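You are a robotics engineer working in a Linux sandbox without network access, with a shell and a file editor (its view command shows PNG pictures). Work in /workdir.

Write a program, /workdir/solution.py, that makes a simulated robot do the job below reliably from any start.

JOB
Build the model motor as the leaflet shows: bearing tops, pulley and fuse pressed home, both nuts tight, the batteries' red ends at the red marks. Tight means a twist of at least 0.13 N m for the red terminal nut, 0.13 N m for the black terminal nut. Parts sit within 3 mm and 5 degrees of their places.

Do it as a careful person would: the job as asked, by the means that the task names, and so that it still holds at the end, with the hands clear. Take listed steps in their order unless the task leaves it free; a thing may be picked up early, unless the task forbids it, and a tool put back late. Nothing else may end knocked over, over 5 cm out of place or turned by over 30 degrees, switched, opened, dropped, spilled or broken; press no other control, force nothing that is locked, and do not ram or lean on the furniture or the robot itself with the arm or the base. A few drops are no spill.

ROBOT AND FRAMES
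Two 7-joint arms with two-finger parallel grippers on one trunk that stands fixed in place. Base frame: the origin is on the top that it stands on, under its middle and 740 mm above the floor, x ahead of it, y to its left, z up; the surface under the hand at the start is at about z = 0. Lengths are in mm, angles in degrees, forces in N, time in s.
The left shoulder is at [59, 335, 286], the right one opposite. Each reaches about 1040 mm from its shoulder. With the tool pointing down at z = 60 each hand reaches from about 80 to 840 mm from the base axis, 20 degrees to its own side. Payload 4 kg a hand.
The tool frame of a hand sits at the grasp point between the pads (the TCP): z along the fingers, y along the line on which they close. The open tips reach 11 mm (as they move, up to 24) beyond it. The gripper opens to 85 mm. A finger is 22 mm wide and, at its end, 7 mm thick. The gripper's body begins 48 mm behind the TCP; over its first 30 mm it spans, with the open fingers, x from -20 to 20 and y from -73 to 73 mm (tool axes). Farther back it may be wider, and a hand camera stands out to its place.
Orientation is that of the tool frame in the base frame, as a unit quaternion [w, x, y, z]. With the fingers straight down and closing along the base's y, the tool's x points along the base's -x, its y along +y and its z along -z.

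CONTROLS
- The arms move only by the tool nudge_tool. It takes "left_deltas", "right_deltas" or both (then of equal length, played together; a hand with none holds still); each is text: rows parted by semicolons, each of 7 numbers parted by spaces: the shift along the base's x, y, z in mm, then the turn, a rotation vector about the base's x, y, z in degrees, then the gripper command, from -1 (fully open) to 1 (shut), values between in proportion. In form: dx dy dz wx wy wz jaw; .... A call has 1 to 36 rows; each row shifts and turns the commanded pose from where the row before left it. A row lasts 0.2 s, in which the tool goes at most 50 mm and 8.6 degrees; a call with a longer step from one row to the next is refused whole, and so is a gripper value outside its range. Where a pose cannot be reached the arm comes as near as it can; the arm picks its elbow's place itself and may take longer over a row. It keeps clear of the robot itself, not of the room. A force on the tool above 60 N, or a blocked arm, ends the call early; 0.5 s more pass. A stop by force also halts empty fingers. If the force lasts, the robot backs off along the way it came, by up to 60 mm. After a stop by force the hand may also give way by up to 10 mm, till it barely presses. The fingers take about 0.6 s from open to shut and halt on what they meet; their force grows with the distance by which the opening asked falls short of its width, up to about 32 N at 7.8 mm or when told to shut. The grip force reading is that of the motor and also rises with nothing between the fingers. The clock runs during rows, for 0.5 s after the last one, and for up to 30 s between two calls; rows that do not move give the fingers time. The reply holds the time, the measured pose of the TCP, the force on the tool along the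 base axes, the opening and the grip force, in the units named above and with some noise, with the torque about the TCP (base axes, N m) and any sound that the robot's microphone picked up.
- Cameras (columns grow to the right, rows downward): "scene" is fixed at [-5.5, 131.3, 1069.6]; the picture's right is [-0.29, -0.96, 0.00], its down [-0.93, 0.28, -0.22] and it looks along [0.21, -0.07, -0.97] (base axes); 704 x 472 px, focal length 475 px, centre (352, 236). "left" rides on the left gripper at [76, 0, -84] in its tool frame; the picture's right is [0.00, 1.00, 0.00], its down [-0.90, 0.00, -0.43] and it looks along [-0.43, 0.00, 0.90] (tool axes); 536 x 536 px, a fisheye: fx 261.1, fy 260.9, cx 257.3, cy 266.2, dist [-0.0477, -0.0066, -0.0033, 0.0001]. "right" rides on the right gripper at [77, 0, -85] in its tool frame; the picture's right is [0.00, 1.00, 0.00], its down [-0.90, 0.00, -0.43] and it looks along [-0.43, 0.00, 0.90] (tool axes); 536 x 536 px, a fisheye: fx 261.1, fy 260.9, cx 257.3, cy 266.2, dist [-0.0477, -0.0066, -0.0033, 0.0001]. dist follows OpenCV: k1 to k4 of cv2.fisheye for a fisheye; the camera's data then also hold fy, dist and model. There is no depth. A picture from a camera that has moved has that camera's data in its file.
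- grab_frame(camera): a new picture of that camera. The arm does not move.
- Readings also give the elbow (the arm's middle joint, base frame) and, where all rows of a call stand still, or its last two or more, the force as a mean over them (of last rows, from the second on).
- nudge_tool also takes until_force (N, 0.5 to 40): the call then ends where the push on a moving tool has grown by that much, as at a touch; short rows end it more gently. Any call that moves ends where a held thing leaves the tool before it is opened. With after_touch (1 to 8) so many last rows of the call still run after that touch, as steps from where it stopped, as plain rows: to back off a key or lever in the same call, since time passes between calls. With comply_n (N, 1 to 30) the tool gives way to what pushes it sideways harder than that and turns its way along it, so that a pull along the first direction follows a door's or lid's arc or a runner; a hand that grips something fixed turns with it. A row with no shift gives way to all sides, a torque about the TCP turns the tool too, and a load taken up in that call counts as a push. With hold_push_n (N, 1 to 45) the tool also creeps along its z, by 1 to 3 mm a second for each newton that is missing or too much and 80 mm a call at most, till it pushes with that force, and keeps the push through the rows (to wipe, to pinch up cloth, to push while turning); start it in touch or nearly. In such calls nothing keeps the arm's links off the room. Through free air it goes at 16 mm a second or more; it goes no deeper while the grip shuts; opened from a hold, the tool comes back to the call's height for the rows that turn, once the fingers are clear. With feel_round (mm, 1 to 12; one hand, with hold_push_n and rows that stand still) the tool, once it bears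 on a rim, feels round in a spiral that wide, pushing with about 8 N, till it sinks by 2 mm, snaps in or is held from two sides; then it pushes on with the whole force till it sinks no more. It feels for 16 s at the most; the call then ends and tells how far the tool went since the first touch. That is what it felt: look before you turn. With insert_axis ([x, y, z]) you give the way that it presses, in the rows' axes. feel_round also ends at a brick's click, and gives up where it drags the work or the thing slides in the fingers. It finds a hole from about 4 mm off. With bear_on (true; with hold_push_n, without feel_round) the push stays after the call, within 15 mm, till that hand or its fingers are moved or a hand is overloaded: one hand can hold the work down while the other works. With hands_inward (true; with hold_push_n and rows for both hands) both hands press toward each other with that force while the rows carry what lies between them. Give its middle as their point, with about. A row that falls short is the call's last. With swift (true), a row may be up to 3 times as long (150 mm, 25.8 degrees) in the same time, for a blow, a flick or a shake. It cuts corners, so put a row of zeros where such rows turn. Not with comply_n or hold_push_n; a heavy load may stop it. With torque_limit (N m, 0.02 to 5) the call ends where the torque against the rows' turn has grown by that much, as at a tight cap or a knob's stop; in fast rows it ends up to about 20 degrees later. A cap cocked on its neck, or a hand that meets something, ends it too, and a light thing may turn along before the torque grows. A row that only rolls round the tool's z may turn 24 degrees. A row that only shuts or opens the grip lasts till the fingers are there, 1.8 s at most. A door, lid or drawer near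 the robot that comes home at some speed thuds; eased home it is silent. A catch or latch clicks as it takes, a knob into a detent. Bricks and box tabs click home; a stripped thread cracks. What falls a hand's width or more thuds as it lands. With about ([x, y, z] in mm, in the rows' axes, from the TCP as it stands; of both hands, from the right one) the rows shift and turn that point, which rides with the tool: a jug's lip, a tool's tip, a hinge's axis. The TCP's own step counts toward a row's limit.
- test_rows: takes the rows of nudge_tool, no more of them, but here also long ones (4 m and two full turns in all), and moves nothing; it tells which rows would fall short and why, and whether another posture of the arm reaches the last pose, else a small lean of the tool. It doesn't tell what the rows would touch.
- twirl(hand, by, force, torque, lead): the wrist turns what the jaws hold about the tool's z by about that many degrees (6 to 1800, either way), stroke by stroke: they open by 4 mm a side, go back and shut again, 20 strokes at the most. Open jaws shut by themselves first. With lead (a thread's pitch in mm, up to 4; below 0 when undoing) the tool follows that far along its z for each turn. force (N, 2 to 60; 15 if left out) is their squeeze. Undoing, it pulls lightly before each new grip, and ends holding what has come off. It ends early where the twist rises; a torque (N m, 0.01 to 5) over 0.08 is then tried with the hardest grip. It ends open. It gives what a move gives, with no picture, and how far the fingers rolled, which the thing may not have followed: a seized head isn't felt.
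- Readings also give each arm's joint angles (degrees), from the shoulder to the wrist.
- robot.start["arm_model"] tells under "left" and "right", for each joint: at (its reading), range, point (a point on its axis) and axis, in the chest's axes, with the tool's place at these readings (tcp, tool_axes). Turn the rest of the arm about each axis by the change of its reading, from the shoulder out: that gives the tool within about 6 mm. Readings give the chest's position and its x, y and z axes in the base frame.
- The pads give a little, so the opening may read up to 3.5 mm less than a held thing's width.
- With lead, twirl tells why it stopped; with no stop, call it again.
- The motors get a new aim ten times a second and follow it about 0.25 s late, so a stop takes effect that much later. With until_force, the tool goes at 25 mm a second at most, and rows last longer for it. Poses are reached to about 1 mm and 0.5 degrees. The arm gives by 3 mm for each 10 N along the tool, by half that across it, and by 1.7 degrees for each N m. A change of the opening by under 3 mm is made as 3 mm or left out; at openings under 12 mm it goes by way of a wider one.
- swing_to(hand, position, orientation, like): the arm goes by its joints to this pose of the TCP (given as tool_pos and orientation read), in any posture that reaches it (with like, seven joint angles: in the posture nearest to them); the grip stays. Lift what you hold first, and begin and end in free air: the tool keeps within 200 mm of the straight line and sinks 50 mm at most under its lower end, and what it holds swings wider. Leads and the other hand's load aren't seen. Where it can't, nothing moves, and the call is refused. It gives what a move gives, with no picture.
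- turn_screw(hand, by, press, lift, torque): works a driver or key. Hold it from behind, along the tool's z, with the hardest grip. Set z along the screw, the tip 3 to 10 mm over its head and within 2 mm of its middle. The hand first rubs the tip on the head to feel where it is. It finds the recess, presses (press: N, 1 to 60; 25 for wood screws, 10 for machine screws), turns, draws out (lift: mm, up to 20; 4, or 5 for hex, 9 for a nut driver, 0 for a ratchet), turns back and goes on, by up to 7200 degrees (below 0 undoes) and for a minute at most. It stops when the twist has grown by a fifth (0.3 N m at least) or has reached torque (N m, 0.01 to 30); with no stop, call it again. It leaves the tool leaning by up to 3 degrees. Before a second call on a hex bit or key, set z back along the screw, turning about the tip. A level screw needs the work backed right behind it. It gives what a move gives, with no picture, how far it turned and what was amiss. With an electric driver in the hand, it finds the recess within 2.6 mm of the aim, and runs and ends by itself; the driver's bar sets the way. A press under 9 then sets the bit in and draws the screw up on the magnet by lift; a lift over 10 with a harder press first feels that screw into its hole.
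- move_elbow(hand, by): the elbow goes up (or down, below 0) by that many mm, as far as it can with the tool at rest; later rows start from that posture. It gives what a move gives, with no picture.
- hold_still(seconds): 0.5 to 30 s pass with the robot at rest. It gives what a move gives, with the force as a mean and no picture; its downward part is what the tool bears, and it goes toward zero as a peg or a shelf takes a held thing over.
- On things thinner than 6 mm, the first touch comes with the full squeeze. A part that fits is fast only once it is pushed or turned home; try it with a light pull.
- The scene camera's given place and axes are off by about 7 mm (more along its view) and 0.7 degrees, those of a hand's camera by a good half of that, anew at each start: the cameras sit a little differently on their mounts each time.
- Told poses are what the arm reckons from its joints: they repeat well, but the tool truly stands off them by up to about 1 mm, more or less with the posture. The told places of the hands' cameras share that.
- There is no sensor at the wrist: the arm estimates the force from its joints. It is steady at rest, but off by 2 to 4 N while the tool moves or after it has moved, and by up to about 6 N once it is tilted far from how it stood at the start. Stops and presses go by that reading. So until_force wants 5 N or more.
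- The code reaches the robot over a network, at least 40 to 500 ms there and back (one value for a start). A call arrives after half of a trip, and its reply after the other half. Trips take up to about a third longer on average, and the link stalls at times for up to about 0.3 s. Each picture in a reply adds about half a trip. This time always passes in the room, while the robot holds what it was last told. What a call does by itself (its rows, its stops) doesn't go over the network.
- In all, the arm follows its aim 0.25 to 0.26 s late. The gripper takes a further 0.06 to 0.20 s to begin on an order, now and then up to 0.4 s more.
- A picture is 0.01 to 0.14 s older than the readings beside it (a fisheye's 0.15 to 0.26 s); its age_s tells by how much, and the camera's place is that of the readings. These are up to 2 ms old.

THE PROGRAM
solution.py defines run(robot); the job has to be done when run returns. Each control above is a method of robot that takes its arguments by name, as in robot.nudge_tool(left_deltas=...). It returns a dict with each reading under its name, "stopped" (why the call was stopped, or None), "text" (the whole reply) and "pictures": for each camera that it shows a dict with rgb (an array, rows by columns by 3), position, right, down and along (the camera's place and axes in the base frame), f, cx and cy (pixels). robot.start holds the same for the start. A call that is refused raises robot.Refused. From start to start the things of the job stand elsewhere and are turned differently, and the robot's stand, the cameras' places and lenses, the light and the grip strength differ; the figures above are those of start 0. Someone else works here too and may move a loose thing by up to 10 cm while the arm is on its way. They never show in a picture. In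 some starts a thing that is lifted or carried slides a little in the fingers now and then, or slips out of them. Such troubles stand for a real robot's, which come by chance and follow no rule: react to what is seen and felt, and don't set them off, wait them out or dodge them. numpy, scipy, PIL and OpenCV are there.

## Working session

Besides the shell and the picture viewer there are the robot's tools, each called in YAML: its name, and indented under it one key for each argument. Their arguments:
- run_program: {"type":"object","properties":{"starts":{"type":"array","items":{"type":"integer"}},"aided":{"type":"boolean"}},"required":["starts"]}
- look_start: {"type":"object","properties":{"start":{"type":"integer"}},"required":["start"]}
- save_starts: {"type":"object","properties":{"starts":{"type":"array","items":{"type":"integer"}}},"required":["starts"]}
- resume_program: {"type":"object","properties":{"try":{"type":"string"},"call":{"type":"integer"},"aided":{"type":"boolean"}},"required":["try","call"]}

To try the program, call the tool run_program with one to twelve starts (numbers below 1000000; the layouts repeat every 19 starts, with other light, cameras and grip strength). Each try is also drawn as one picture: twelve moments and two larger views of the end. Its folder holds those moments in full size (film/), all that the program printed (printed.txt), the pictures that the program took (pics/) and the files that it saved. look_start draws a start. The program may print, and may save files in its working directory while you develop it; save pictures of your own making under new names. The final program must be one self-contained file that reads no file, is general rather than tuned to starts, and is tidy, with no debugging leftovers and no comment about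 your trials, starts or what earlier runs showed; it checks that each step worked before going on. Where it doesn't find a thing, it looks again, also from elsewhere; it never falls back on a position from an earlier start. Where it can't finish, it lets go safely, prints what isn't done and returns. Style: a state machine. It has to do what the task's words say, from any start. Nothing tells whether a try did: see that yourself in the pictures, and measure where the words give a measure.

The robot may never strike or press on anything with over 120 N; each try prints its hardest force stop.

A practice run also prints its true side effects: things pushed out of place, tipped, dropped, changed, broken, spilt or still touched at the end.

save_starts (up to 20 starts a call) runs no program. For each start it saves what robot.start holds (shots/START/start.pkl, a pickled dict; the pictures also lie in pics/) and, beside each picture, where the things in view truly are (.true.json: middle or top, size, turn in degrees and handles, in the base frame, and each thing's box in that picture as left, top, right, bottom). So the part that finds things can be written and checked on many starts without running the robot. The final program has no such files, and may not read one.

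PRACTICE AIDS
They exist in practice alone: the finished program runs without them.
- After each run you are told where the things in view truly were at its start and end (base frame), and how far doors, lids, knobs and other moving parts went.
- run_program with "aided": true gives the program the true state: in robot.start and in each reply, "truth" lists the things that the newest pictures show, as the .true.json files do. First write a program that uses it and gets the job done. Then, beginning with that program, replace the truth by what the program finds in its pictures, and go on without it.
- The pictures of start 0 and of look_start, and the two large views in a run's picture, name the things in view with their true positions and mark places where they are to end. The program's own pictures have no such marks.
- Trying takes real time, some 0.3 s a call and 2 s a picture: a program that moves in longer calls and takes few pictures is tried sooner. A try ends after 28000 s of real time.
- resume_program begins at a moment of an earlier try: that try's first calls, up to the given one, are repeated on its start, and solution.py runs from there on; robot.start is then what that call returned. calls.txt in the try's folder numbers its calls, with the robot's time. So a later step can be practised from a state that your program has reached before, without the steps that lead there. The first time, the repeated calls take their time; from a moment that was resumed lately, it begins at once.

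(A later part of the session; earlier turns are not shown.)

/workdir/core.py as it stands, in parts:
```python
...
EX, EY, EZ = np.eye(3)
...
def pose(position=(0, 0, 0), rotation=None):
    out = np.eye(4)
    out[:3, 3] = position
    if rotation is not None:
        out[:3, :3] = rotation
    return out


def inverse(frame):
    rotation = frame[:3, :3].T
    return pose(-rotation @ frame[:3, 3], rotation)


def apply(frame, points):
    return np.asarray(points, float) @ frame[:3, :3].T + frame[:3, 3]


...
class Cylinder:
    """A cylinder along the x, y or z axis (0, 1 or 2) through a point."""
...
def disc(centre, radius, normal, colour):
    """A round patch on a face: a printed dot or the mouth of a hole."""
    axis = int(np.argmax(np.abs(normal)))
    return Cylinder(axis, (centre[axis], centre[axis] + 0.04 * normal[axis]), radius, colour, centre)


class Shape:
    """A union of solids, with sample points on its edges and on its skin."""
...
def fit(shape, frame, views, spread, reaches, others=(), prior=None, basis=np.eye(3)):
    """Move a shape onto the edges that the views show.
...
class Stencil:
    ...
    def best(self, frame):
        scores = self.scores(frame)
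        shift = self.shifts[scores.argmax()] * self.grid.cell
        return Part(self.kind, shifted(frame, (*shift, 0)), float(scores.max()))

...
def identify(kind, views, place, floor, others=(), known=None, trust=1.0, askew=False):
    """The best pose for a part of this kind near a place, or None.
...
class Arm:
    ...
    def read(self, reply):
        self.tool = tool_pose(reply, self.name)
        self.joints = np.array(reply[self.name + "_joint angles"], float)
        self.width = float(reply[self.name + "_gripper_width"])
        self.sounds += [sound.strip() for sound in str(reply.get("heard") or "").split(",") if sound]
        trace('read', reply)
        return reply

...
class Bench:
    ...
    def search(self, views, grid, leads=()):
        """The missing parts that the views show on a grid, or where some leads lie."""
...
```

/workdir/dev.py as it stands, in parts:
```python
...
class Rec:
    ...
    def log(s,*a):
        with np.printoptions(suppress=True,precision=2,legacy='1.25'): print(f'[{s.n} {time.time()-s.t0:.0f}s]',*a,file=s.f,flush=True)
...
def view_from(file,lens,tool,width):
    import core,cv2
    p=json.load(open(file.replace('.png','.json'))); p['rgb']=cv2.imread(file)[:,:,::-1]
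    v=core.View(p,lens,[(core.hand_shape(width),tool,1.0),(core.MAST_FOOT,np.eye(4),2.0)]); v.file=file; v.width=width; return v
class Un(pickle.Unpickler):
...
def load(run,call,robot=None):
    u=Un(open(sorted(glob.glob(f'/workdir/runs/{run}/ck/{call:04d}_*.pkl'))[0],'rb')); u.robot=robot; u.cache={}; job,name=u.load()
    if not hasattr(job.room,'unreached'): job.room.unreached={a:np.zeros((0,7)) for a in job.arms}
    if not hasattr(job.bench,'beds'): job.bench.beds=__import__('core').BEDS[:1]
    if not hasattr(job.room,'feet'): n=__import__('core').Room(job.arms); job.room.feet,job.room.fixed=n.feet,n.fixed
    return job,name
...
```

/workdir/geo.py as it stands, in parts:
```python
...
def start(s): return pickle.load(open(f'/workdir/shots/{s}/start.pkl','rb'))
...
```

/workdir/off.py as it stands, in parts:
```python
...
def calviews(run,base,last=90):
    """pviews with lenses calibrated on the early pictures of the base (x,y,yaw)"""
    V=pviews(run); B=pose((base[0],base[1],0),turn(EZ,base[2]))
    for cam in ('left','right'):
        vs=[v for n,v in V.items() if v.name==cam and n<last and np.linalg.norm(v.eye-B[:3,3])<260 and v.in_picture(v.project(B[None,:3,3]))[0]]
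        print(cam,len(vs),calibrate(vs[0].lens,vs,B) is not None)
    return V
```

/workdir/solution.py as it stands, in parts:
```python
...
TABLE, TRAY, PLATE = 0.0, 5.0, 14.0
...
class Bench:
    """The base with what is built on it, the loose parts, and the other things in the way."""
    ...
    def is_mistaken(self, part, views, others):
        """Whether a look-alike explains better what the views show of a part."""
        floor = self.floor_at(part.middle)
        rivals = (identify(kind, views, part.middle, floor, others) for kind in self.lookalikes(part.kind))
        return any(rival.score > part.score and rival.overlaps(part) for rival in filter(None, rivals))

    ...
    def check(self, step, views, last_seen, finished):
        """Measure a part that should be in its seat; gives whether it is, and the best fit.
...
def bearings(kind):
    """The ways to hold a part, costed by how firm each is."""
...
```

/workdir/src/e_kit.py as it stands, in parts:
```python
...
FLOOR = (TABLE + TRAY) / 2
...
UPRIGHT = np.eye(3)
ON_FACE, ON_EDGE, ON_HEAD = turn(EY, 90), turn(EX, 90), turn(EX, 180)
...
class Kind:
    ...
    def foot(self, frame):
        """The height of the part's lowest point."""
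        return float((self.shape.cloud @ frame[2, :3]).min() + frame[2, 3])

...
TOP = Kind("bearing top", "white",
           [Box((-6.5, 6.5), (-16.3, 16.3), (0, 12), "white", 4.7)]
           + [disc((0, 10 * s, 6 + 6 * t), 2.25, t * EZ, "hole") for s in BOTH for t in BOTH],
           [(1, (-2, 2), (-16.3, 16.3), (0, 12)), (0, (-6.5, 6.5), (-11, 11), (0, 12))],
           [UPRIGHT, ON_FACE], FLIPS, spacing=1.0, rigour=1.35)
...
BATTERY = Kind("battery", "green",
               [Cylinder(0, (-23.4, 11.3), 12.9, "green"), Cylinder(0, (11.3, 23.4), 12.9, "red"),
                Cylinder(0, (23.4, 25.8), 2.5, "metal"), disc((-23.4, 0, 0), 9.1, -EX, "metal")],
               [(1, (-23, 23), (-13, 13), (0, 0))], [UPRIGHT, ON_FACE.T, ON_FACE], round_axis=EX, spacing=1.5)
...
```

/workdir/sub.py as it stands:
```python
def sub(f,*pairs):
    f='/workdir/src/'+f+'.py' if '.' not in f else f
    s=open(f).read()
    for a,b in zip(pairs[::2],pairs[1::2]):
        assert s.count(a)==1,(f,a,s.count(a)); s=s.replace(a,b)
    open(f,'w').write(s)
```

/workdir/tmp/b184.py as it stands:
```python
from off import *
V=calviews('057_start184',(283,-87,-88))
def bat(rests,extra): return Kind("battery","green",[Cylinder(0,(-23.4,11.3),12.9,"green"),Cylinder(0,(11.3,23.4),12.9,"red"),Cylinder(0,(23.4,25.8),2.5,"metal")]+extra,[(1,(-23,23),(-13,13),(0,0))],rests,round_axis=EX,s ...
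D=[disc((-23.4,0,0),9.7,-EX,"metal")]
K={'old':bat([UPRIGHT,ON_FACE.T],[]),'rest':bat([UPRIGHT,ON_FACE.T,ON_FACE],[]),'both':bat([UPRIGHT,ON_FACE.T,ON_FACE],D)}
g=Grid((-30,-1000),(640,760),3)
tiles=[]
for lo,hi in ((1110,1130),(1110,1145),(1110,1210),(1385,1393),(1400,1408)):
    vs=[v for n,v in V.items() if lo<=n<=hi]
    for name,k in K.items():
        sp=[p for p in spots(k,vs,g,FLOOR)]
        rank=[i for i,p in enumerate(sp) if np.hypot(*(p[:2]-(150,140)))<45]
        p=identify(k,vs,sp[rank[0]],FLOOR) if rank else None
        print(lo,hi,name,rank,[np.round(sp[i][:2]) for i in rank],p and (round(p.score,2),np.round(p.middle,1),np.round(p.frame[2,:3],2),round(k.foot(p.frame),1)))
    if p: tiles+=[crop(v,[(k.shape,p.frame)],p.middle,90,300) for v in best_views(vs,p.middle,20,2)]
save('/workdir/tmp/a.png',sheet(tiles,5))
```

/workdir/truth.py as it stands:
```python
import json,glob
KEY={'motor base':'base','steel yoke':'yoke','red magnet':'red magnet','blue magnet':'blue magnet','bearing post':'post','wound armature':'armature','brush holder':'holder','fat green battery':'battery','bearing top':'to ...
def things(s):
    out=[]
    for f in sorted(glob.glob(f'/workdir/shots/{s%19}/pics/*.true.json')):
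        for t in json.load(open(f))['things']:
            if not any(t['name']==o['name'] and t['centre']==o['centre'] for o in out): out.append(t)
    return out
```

View /workdir/tmp/a.png

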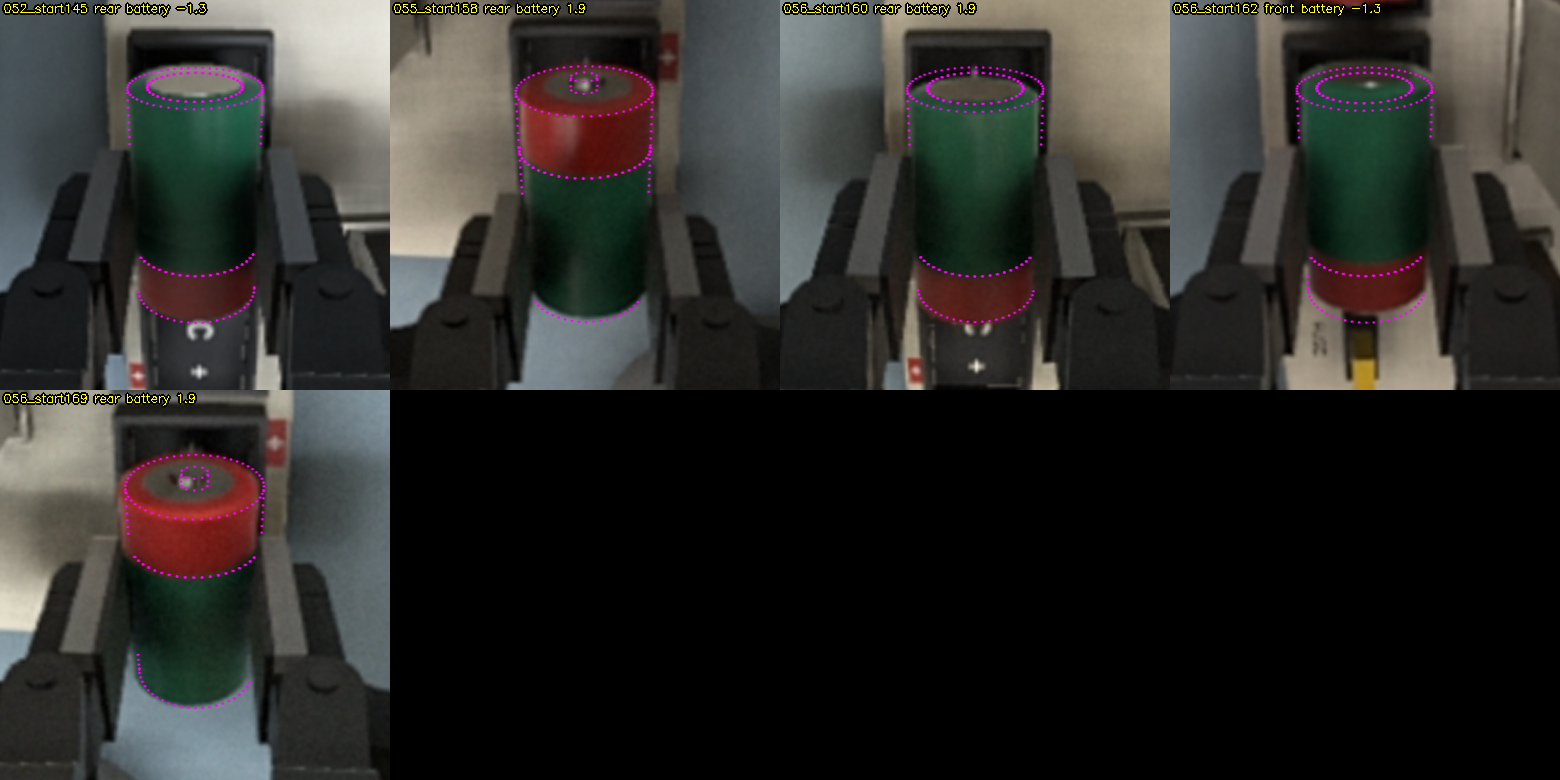

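```bash
cd /workdir && cat > tmp/bx2.py <<'EOF'
from off import *
import dev,re
def cks(run):
    for f in sorted(glob.glob(f'/workdir/runs/{run}/ck/*.pkl'))[-40:]:
        u=dev.Un(open(f,'rb')); u.robot=None; u.cache={}; job,name=u.load(); yield int(os.path.basename(f)[:4]),job,name
S=[]
for run in sorted(os.path.basename(d) for d in glob.glob('/workdir/runs/05[56]_*')):
    if not os.path.exists(f'/workdir/runs/{run}/ck'): continue
    C=list(cks(run))
    for (n,job,name),(n2,job2,name2),(n3,job3,name3) in zip(C,C[1:],C[2:]):
        if name=='insert' and job.step.kind is BATTERY and name2=='verify' and name3=='choose':
            arm=job.plan.arm; step=job.step; B=job3.bench.base.frame
            vf=[f for f in sorted(glob.glob(f'/workdir/runs/{run}/v/*.png')) if n<int(f[-8:-4])<=n2][0]
            v=dev.view_from(vf,arm.lens,arm.tool,round(arm.width)); before=arm.tool@job.held
            last=apply(inverse(job2.bench.base.frame),job2.last_seen[:3,3])-step.seat[:3,3]
            end=job3.bench.built[step.name][:3,3]-step.seat[:3,3]
            S.append((v,before,B,np.sign((v.eye-before[:3,3])@B[:3,0]),end[0]-last[0]))
body=[Cylinder(0,(-23.4,11.3),12.9,"green"),Cylinder(0,(11.3,23.4),12.9,"red")]
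def test(name,solids,cam):
    sh=Shape(solids,1.5); r=[]
    for v,before,B,c,jump in S:
        if c!=cam: continue
        f=fit(sh,before,[v],(1.5,0.3,0.1,0.3,0.3,0.3),(4,2.5,2,1.5),basis=B[:3,:3]); g=fit(sh,before,[v],(1.5,0.3,1.5,0.3,0.3,0.3),(4,2.5,2,1.5),basis=B[:3,:3])
        r.append((f.support,(f.frame-before)[:3,3]@B[:3,0]-jump,(g.frame-before)[2,3]))
    r=np.array(r); print(name,cam,len(r),np.round(r.mean(0),2),np.round(r.std(0),2))
nub=[Cylinder(0,(23.4,25.8),2.5,"metal")]
test('old',body+nub,-1)
for h in (0.04,0.5,0.9):
  for R in (9.1,9.8): test((h,R),body+nub+[Cylinder(0,(-23.4-h,-23.4),R,"metal")],-1)
for e in (-23.9,):
  for h in (0.04,0.5): test((e,h),[Cylinder(0,(e,11.3),12.9,"green"),body[1]]+nub+[Cylinder(0,(e-h,e),9.3,"metal")],-1)
test('old',body+nub,1)
for h in (0.04,0.6):
  for R in (7.8,8.5): test((h,R),body+nub+[Cylinder(0,(23.4,23.4+h),R,"metal")],1)
EOF
./py tmp/bx2.py
```

```text
old -1 20 [ 0.6   0.19 -0.03] [0.08 0.85 0.73]
(0.04, 9.1) -1 20 [ 0.51 -0.18  1.6 ] [0.1  0.85 1.07]
(0.04, 9.8) -1 20 [ 0.44 -0.51  1.78] [0.06 0.87 1.11]
(0.5, 9.1) -1 20 [0.57 0.03 0.58] [0.08 0.86 0.83]
(0.5, 9.8) -1 20 [ 0.49 -0.19  1.1 ] [0.05 0.84 0.86]
(0.9, 9.1) -1 20 [0.56 0.13 0.41] [0.07 0.85 0.87]
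(0.9, 9.8) -1 20 [ 0.52 -0.02  0.53] [0.06 0.76 0.8 ]
(-23.9, 0.04) -1 20 [0.53 0.01 0.96] [0.08 0.85 1.07]
(-23.9, 0.5) -1 20 [0.56 0.18 0.11] [0.06 0.87 0.9 ]
old 1 14 [ 0.64 -0.25  0.09] [0.06 0.51 0.53]
(0.04, 7.8) 1 14 [ 0.59 -0.19  0.6 ] [0.03 0.5  0.74]
(0.04, 8.5) 1 14 [0.62 0.01 0.69] [0.05 0.46 0.72]
(0.6, 7.8) 1 14 [ 0.65 -0.25  0.13] [0.03 0.51 0.53]
(0.6, 8.5) 1 14 [ 0.68 -0.23  0.04] [0.05 0.52 0.6 ]
```

```bash
cd /workdir && python - <<'EOF'
s=open('tmp/bx2.py').read()
s=s[:s.index("test('old',body+nub,-1)")]+'''
for h in (0.6,1.0):
  for R in (8.0,8.5,8.8): test((h,R),body+nub+[Cylinder(0,(-23.4-h,-23.4),R,"metal")],-1)
test('one',[Cylinder(0,(-24.1,24.0),8.5,"metal")]+body+nub,-1)
test('one',[Cylinder(0,(-24.1,24.0),8.5,"metal")]+body+nub,1)
'''
open('tmp/bx2.py','w').write(s)
s=open('tmp/b184.py').read()
s=s.replace('''D=[disc((-23.4,0,0),9.7,-EX,"metal")]''','''D=[Cylinder(0,(-24.1,-23.4),8.5,"metal"),Cylinder(0,(23.4,24.0),8.5,"metal")]''').replace("'old':bat([UPRIGHT,ON_FACE.T],[]),","")
open('tmp/b184.py','w').write(s)
EOF
./py tmp/bx2.py & python -c "print()" ; sleep 2; PYTHONPATH=$PYTHONPATH:/workdir python tmp/b184.py; wait
```

```text
left 5 True
right 5 True
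1110 1130 rest [1] [array([150., 146.])] (np.float64(0.64), array([145. , 143.3,  25.2]), array([-1.  ,  0.  ,  0.01]), 0.6)
1110 1130 both [1] [array([150., 146.])] (np.float64(0.68), array([145. , 143.3,  25.8]), array([-1.,  0.,  0.]), 0.9)
1110 1145 rest [0] [array([150., 146.])] (np.float64(0.6), array([145.6, 143.5,  24.7]), array([-1.,  0.,  0.]), 0.1)
1110 1145 both [0] [array([150., 146.])] (np.float64(0.69), array([145.6, 143.5,  25.1]), array([-1.,  0., -0.]), 0.2)
1110 1210 rest [0] [array([147., 146.])] (np.float64(0.6), array([145.2, 143.5,  24.9]), array([-1.  ,  0.01,  0.  ]), 0.3)
1110 1210 both [0] [array([147., 146.])] (np.float64(0.67), array([145.2, 143.4,  25.5]), array([-1.,  0.,  0.]), 0.6)
1385 1393 rest [1] [array([147., 143.])] (np.float64(0.51), array([145.3, 142.8,  24.2]), array([-1., -0., -0.]), -0.4)
1385 1393 both [1] [array([147., 143.])] (np.float64(0.64), array([145.3, 143. ,  24.9]), array([-1.,  0.,  0.]), -0.1)
1400 1408 rest [0] [array([147., 143.])] (np.float64(0.55), array([145.3, 143. ,  24.5]), array([-1.,  0.,  0.]), -0.1)
1400 1408 both [0] [array([147., 143.])] (np.float64(0.67), array([145.3, 143. ,  25. ]), array([-1., -0., -0.]), 0.1)
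(0.6, 8.0) -1 20 [0.52 0.25 0.05] [0.05 0.87 0.59]
(0.6, 8.5) -1 20 [0.55 0.19 0.27] [0.06 0.86 0.57]
(0.6, 8.8) -1 20 [0.57 0.14 0.36] [0.07 0.86 0.61]
(1.0, 8.0) -1 20 [0.51 0.2  0.21] [0.05 0.81 0.68]
(1.0, 8.5) -1 20 [0.54 0.21 0.42] [0.05 0.84 0.81]
(1.0, 8.8) -1 20 [0.56 0.19 0.41] [0.06 0.85 0.84]
one -1 20 [0.57 0.28 0.04] [0.06 0.85 0.66]
one 1 14 [ 0.71 -0.25  0.02] [0.05 0.53 0.57]
```

```bash
cd /workdir && python - <<'EOF'
from sub import sub
sub('e_kit','''               [Cylinder(0, (-23.4, 11.3), 12.9, "green"), Cylinder(0, (11.3, 23.4), 12.9, "red"),
                Cylinder(0, (23.4, 25.8), 2.5, "metal"), disc((-23.4, 0, 0), 9.1, -EX, "metal")],''','''               [Cylinder(0, (-24.1, 24), 8.5, "metal"), Cylinder(0, (-23.4, 11.3), 12.9, "green"),
                Cylinder(0, (11.3, 23.4), 12.9, "red"), Cylinder(0, (23.4, 25.8), 2.5, "metal")],''','pose((-68.6, -52, 27.2))','pose((-69, -52, 27.2))','pose((-6.6, -52, 27.2))','pose((-7, -52, 27.2))')
EOF
cat > tmp/pl.py <<'EOF'
import glob,json,os,sys,numpy as np
run,a,b=sys.argv[1],int(sys.argv[2]),int(sys.argv[3])
for f in sorted(glob.glob(f'/workdir/runs/{run}/pics/*.json'),key=lambda f:int(os.path.basename(f).split('_')[0])):
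    n=int(os.path.basename(f).split('_')[0])
    if a<=n<=b:
        p=json.load(open(f)); e=np.array(p['position']); d=np.array(p['along']); q=e+d*(10-e[2])/d[2]
        print(os.path.basename(f)[:-5],np.round(e).astype(int),np.round(q[:2]).astype(int),end=' | ')
EOF
python tmp/pl.py 057_start183 400 720; ./py tmp/ps.py 057_start183 300,90,40 230 440 720 8
```

```text
403_right [ 486 -106  170] [ 405 -247] | 409_right [ 443 -150  183] [ 443 -205] | 415_right [ 443 -144  139] [ 443 -185] | 421_right [245  78 249] [320  97] | 424_right [244  77 181] [298  91] | 433_right [253  70 233] [346 124] | 436_right [299 116 233] [246  24] | 441_right [ 374 -180  176] [ 376 -133] | 447_right [379 -97 162] [ 374 -170] | 453_right [ 374 -127  215] [ 374 -225] | 459_right [324 -77 216] [ 323 -175] | 464_right [ 437 -194  215] [ 388 -278] | 471_left [313 368 177] [354 391] | 477_left [262 373 172] [314 372] | 483_left [257 372 128] [294 372] | 488_left [154  56 243] [228  73] | 492_left [154  56 198] [212  71] | 496_left [154  56 188] [210  70] | 506_left [181  71 230] [286  72] | 509_left [214   6 220] [214 167] | 515_right [ 442 -230  173] [ 365 -234] | 524_left [ 340 -198  166] [ 405 -231] | 530_left [ 337 -199  119] [ 384 -222] | 539_left [ 445 -256  216] [ 362 -206] | 544_left [ 397 -206  216] [ 312 -156] | 550_right [ 471 -253  215] [ 422 -337] | 557_right [454 310 215] [405 225] | 563_right [231 305 215] [231 208] | 569_right [234 353 164] [123 546] | 575_right [260 295 157] [205 392] | 580_right [225 389 172] [227 312] | 587_left [325 409 132] [171 321] | 596_right [299 355 152] [226 354] | 606_right [260 297 156] [205 393] | 612_right [226 390 172] [227 313] | 621_left [323 411 132] [170 323] | 628_right [227 291 156] [227 403] | 633_right [225 395 172] [225 317] | 641_left [339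 358 133] [162 359] | 650_right [295 358 155] [225 359] | 660_right [260 295 156] [205 392] | 665_right [227 389 173] [227 311] | 672_left [324 409 133] [168 319] | 677_left [353 426 164] [161 314] | 683_left [304 475 164] [110 365] | 688_left [356 292 201] [210 294] | 693_left [353 -33 195] [353  54] | 699_left [283   1 183] [416   1] | 704_left [390  14 185] [346  -6] | 711_left [321 -29 175] [386  12] | 717_left [316 -23 130] [367   3] | 16
```

View /workdir/tmp/a.png

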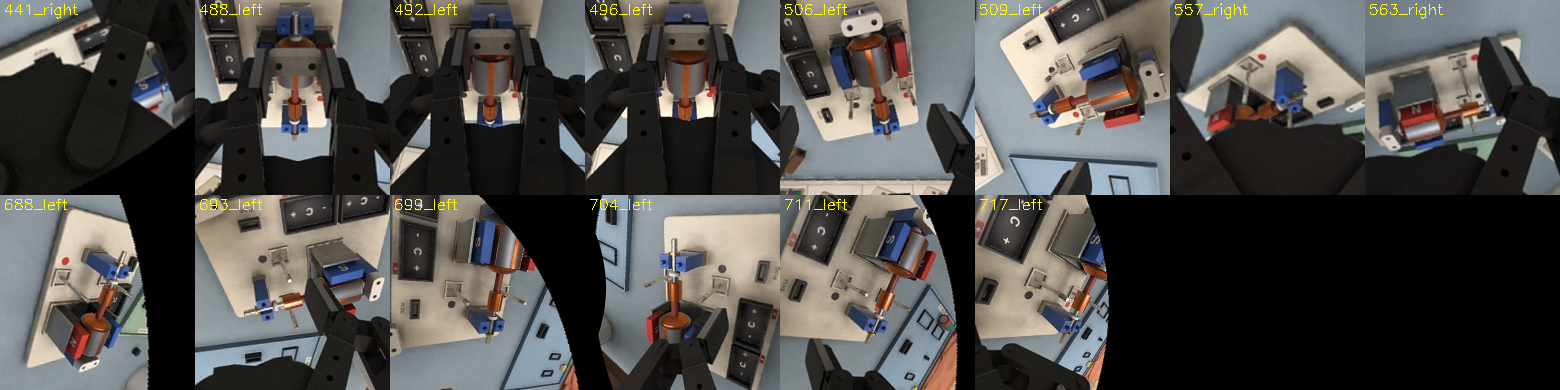

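```bash
cd /workdir && ./py tmp/ps.py 057_start183 224,358,8 90 555 690 6 && cp tmp/a.png tmp/b.png && ./py tmp/ps.py 057_start183 372,5,8 110 535 720 6 && python -c "
import cv2,numpy as np
cv2.imwrite('tmp/a.png',np.vstack([cv2.imread('tmp/b.png'),cv2.imread('tmp/a.png')]))"
```

```text
24
6
```

View /workdir/tmp/a.png

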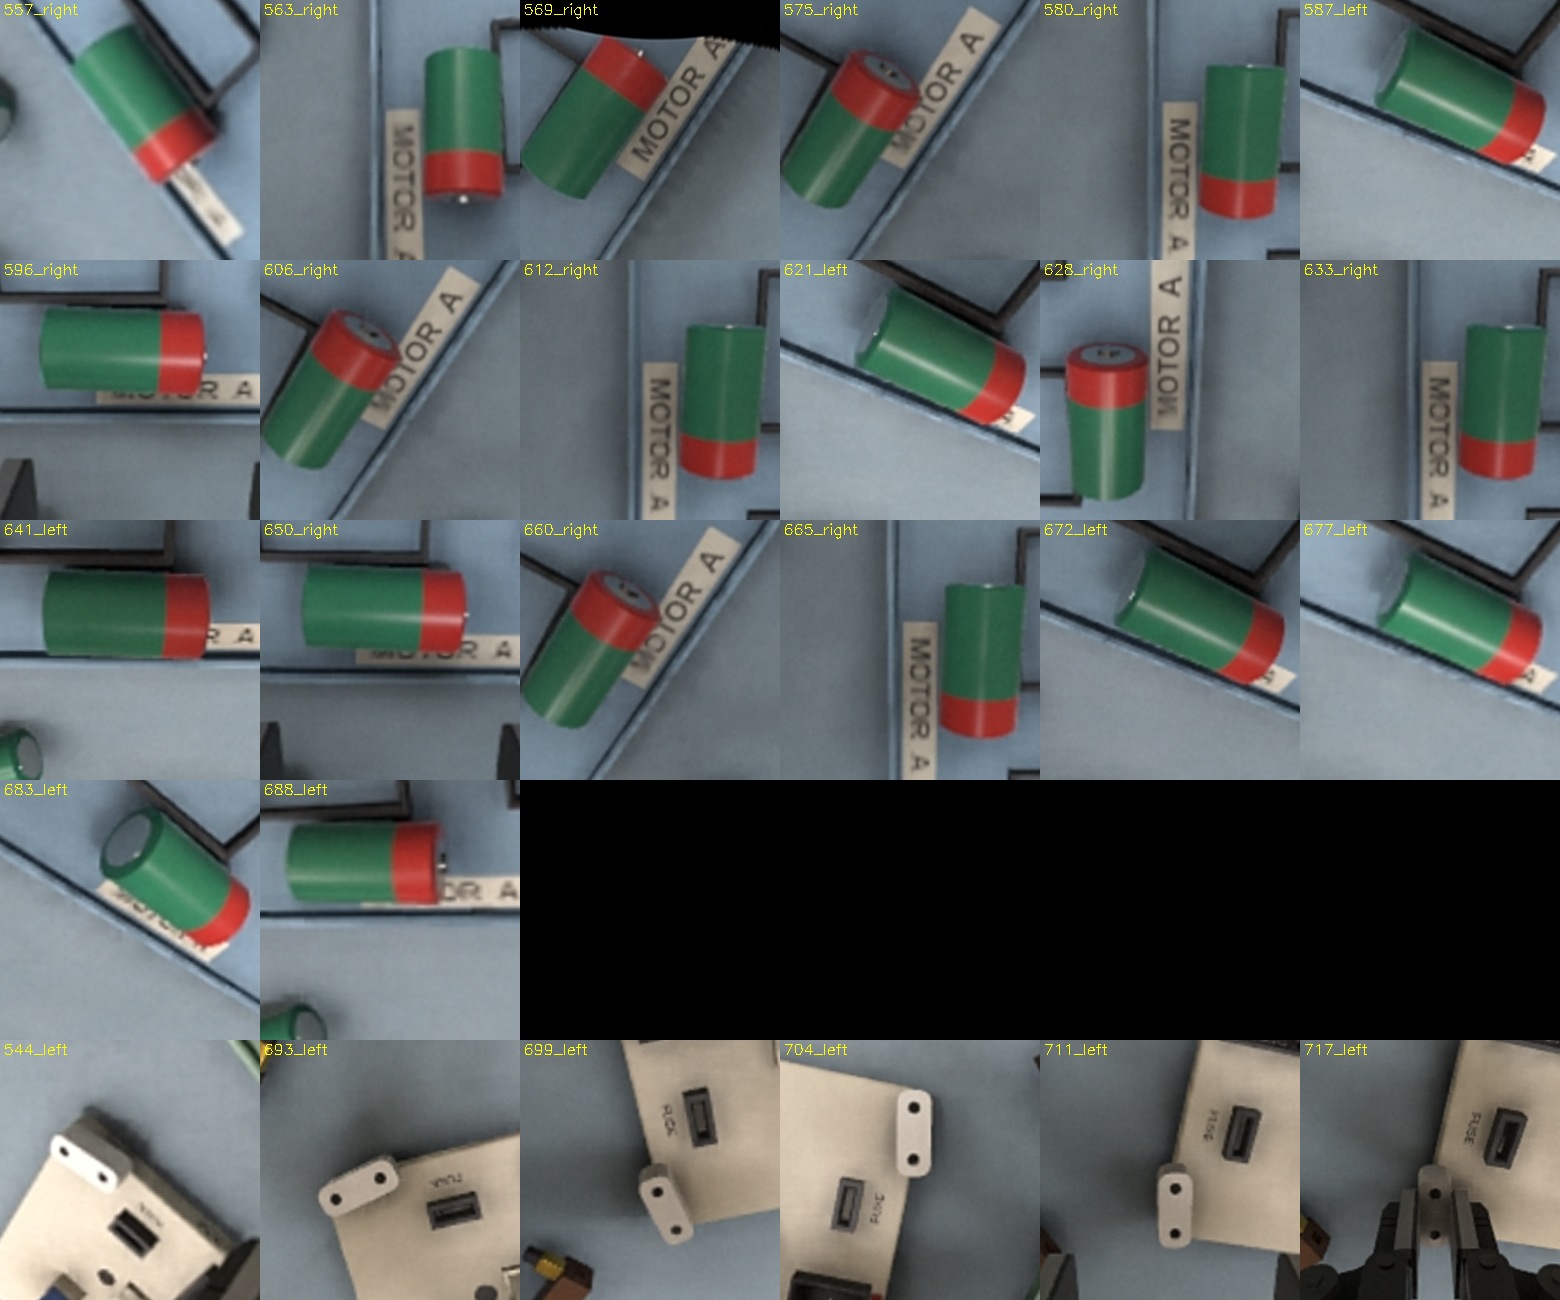

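```bash
cd /workdir && cat > tmp/l183.py <<'EOF'
from off import *
import re
V=calviews('057_start183',(281,60,14))
bat=identify(BATTERY,[V[563],V[580],V[596]],np.array([246,360,18]),FLOOR); print(np.round(bat.middle),bat.score)
known=None
for ns in ((557,563),(569,575),(580,),(580,587),(596,),(596,606,612),(596,606,612,621),(628,633),(628,633,641),(650,660,665),(650,660,665,672)):
    vs=[V[n] for n in ns]; best=None
    for y in (335,345,355):
        p=identify(TOP,vs,np.array([226,y,8.]),FLOOR,[bat.blocker],known)
        if p and (best is None or p.score>best.score): best=p
    if best:
        print(ns,round(best.score,2),np.round(best.middle,1),np.round(best.frame[2,:3],2),round(TOP.foot(best.frame),1)); known=best.frame if len(ns)>1 else known
sc=[]
for f in sorted(glob.glob('runs/04[6-9]*/log.txt')+glob.glob('runs/05*/log.txt')):
    step=''
    for l in open(f):
        if '] == ' in l: step=l
        m=re.search(r'refind \(?(np.float64\()?([\d.]+)',l)
        if m and 'bearing top' in step: sc.append((float(m[2]),f.split('/')[1],l.split()[0],l.split()[-1]))
print(len(sc),sorted(sc)[:40])
EOF
./py tmp/l183.py
```

```text
left 4 True
right 5 True
[246. 360.  18.] 0.7916848161443996
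(557, 563) 0.53 [226.2 356.2   6.3] [-1.    0.   -0.01] -0.2
(569, 575) 0.34 [225.7 357.1   1.9] [-1.    0.01 -0.02] -4.8
(580,) 0.43 [225.8 351.9   6.9] [-1.   -0.01 -0.01] 0.3
(580, 587) 0.6 [225.7 354.    5.1] [-1.   -0.01 -0.02] -1.6
(596,) 0.34 [225.9 352.7   5.5] [-1.   -0.01 -0.02] -1.3
(596, 606, 612) 0.26 [225.9 354.2   0.5] [-1.   -0.03 -0.03] -6.5
(596, 606, 612, 621) 0.26 [225.9 331.6  12.2] [-1.   -0.01  0.01] 5.4
(628, 633) 0.6 [225.6 331.3   8. ] [-1.   -0.03  0.03] 1.0
(628, 633, 641) 0.49 [225.8 352.5   6.3] [-1.   -0.01  0.  ] -0.4
(650, 660, 665) 0.3 [226.  355.3   1.3] [-1.    0.02  0.  ] -5.5
(650, 660, 665, 672) 0.29 [226.  355.3   1.3] [-1.    0.03  0.  ] -5.6
206 [(0.0, '055_start159', '[336', '4.7)'), (0.12, '046_start135', '[1289', '-2.7)'), (0.22, '046_start135', '[1217', '12.4)'), (0.32, '046_start135', '[1036', '3.4)'), (0.35, '046_start135', '[372', '5.0)'), (0.36, '046_start148', '[1529', '1.7)'), (0.37, '046_start135', '[879', '1.1)'), (0.37, '046_start148', '[1718', '0.8)'), (0.37, '049_start140', '[329', '5.6)'), (0.45, '052_start143', '[347', '2.7)'), (0.63, '049_start137', '[331', '5.4)'), (0.65, '052_start142', '[351', '4.6)'), (0.66, '046_start148', '[1171', '0.7)'), (0.67, '052_start145', '[341', '4.6)'), (0.68, '046_start148', '[1162', '3.5)'), (0.68, '046_start148', '[855', '4.8)'), (0.68, '046_start148', '[863', '4.8)'), (0.68, '056_start170', '[410', '4.7)'), (0.69, '049_start167', '[743', '4.7)'), (0.69, '052_start144', '[422', '5.4)'), (0.7, '046_start135', '[403', '4.0)'), (0.7, '052_start146', '[389', '5.0)'), (0.7, '055_start156', '[330', '5.0)'), (0.7, '056_start162', '[387', '5.2)'), (0.71, '046_start135', '[601', '14.5)'), (0.71, '046_start148', '[1155', '3.2)'), (0.71, '046_start148', '[897', '0.4)'), (0.71, '049_start140',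 '[357', '5.1)'), (0.71, '049_start167', '[737', '4.8)'), (0.71, '052_start142', '[342', '7.5)'), (0.71, '052_start143', '[384', '5.2)'), (0.72, '046_start148', '[890', '-0.0)'), (0.73, '052_start145', '[412', '5.3)'), (0.73, '056_start170', '[416', '4.2)'), (0.74, '046_start148', '[614', '5.7)'), (0.74, '056_start165', '[368', '6.2)'), (0.75, '046_start130', '[338', '4.7)'), (0.75, '055_start173', '[340', '5.0)'), (0.75, '056_start163', '[396', '5.4)'), (0.75, '056_start164', '[376', '4.3)')]
```

```bash
cd /workdir && python - <<'EOF'
from sub import sub
sub('k_job','''        """Measure the part in the pictures just taken; tells whether they show it about where it was."""
''','''        """Measure the part in the pictures just taken; tells whether they show it about where it was.

        A part that is easily confused has to show more plainly once the fingers have failed on it."""
''','''        if found is None or found.score < 0.4 or found.score < 0.75 and bench.is_mistaken(found, self.sights, others):
            return False
''','''        if found is None or found.score < 0.4 * (part.kind.rigour if part.misses or len(part.bumps) else 1):
            return False
        if found.score < 0.75 and bench.is_mistaken(found, self.sights, others):
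            return False
''')
sub('f_search','''    for floor in (TABLE, TRAY):
        drop = floor - kind.foot(square)
        if abs(drop) < 4:''','''    for floor, most in ((TABLE, 8), (TRAY, 4)):
        drop = floor - kind.foot(square)
        if -4 < drop < most:''')
EOF
cat >> exp.py <<'EOF'
def reseat(robot):
    """reject the first seating of one battery, in some runs"""
    import core,zlib
    h=zlib.crc32(robot.start['pictures']['scene']['rgb'].tobytes())%4; left=[2]; check=core.Bench.check
    name={0:'rear battery',1:'front battery'}.get(h)
    def check2(self,step,*a):
        ok,best=check(self,step,*a)
        if step.name==name and left[0]:
            left[0]-=1; print('forced reject',name); return False,best
        return ok,best
    core.Bench.check=check2
EOF
./stub && printf "import sys; sys.path.insert(0,'/workdir'); import dev, exp\ndef run(robot): exp.reseat(robot); dev.main(robot)\n" > solution.py && python -c "import solution, core; print(len(core.bearings(core.BATTERY)), [len(l) for l in core.BATTERY.lies])"
```

```text
2718 lines
96 [43, 1, 1]
```

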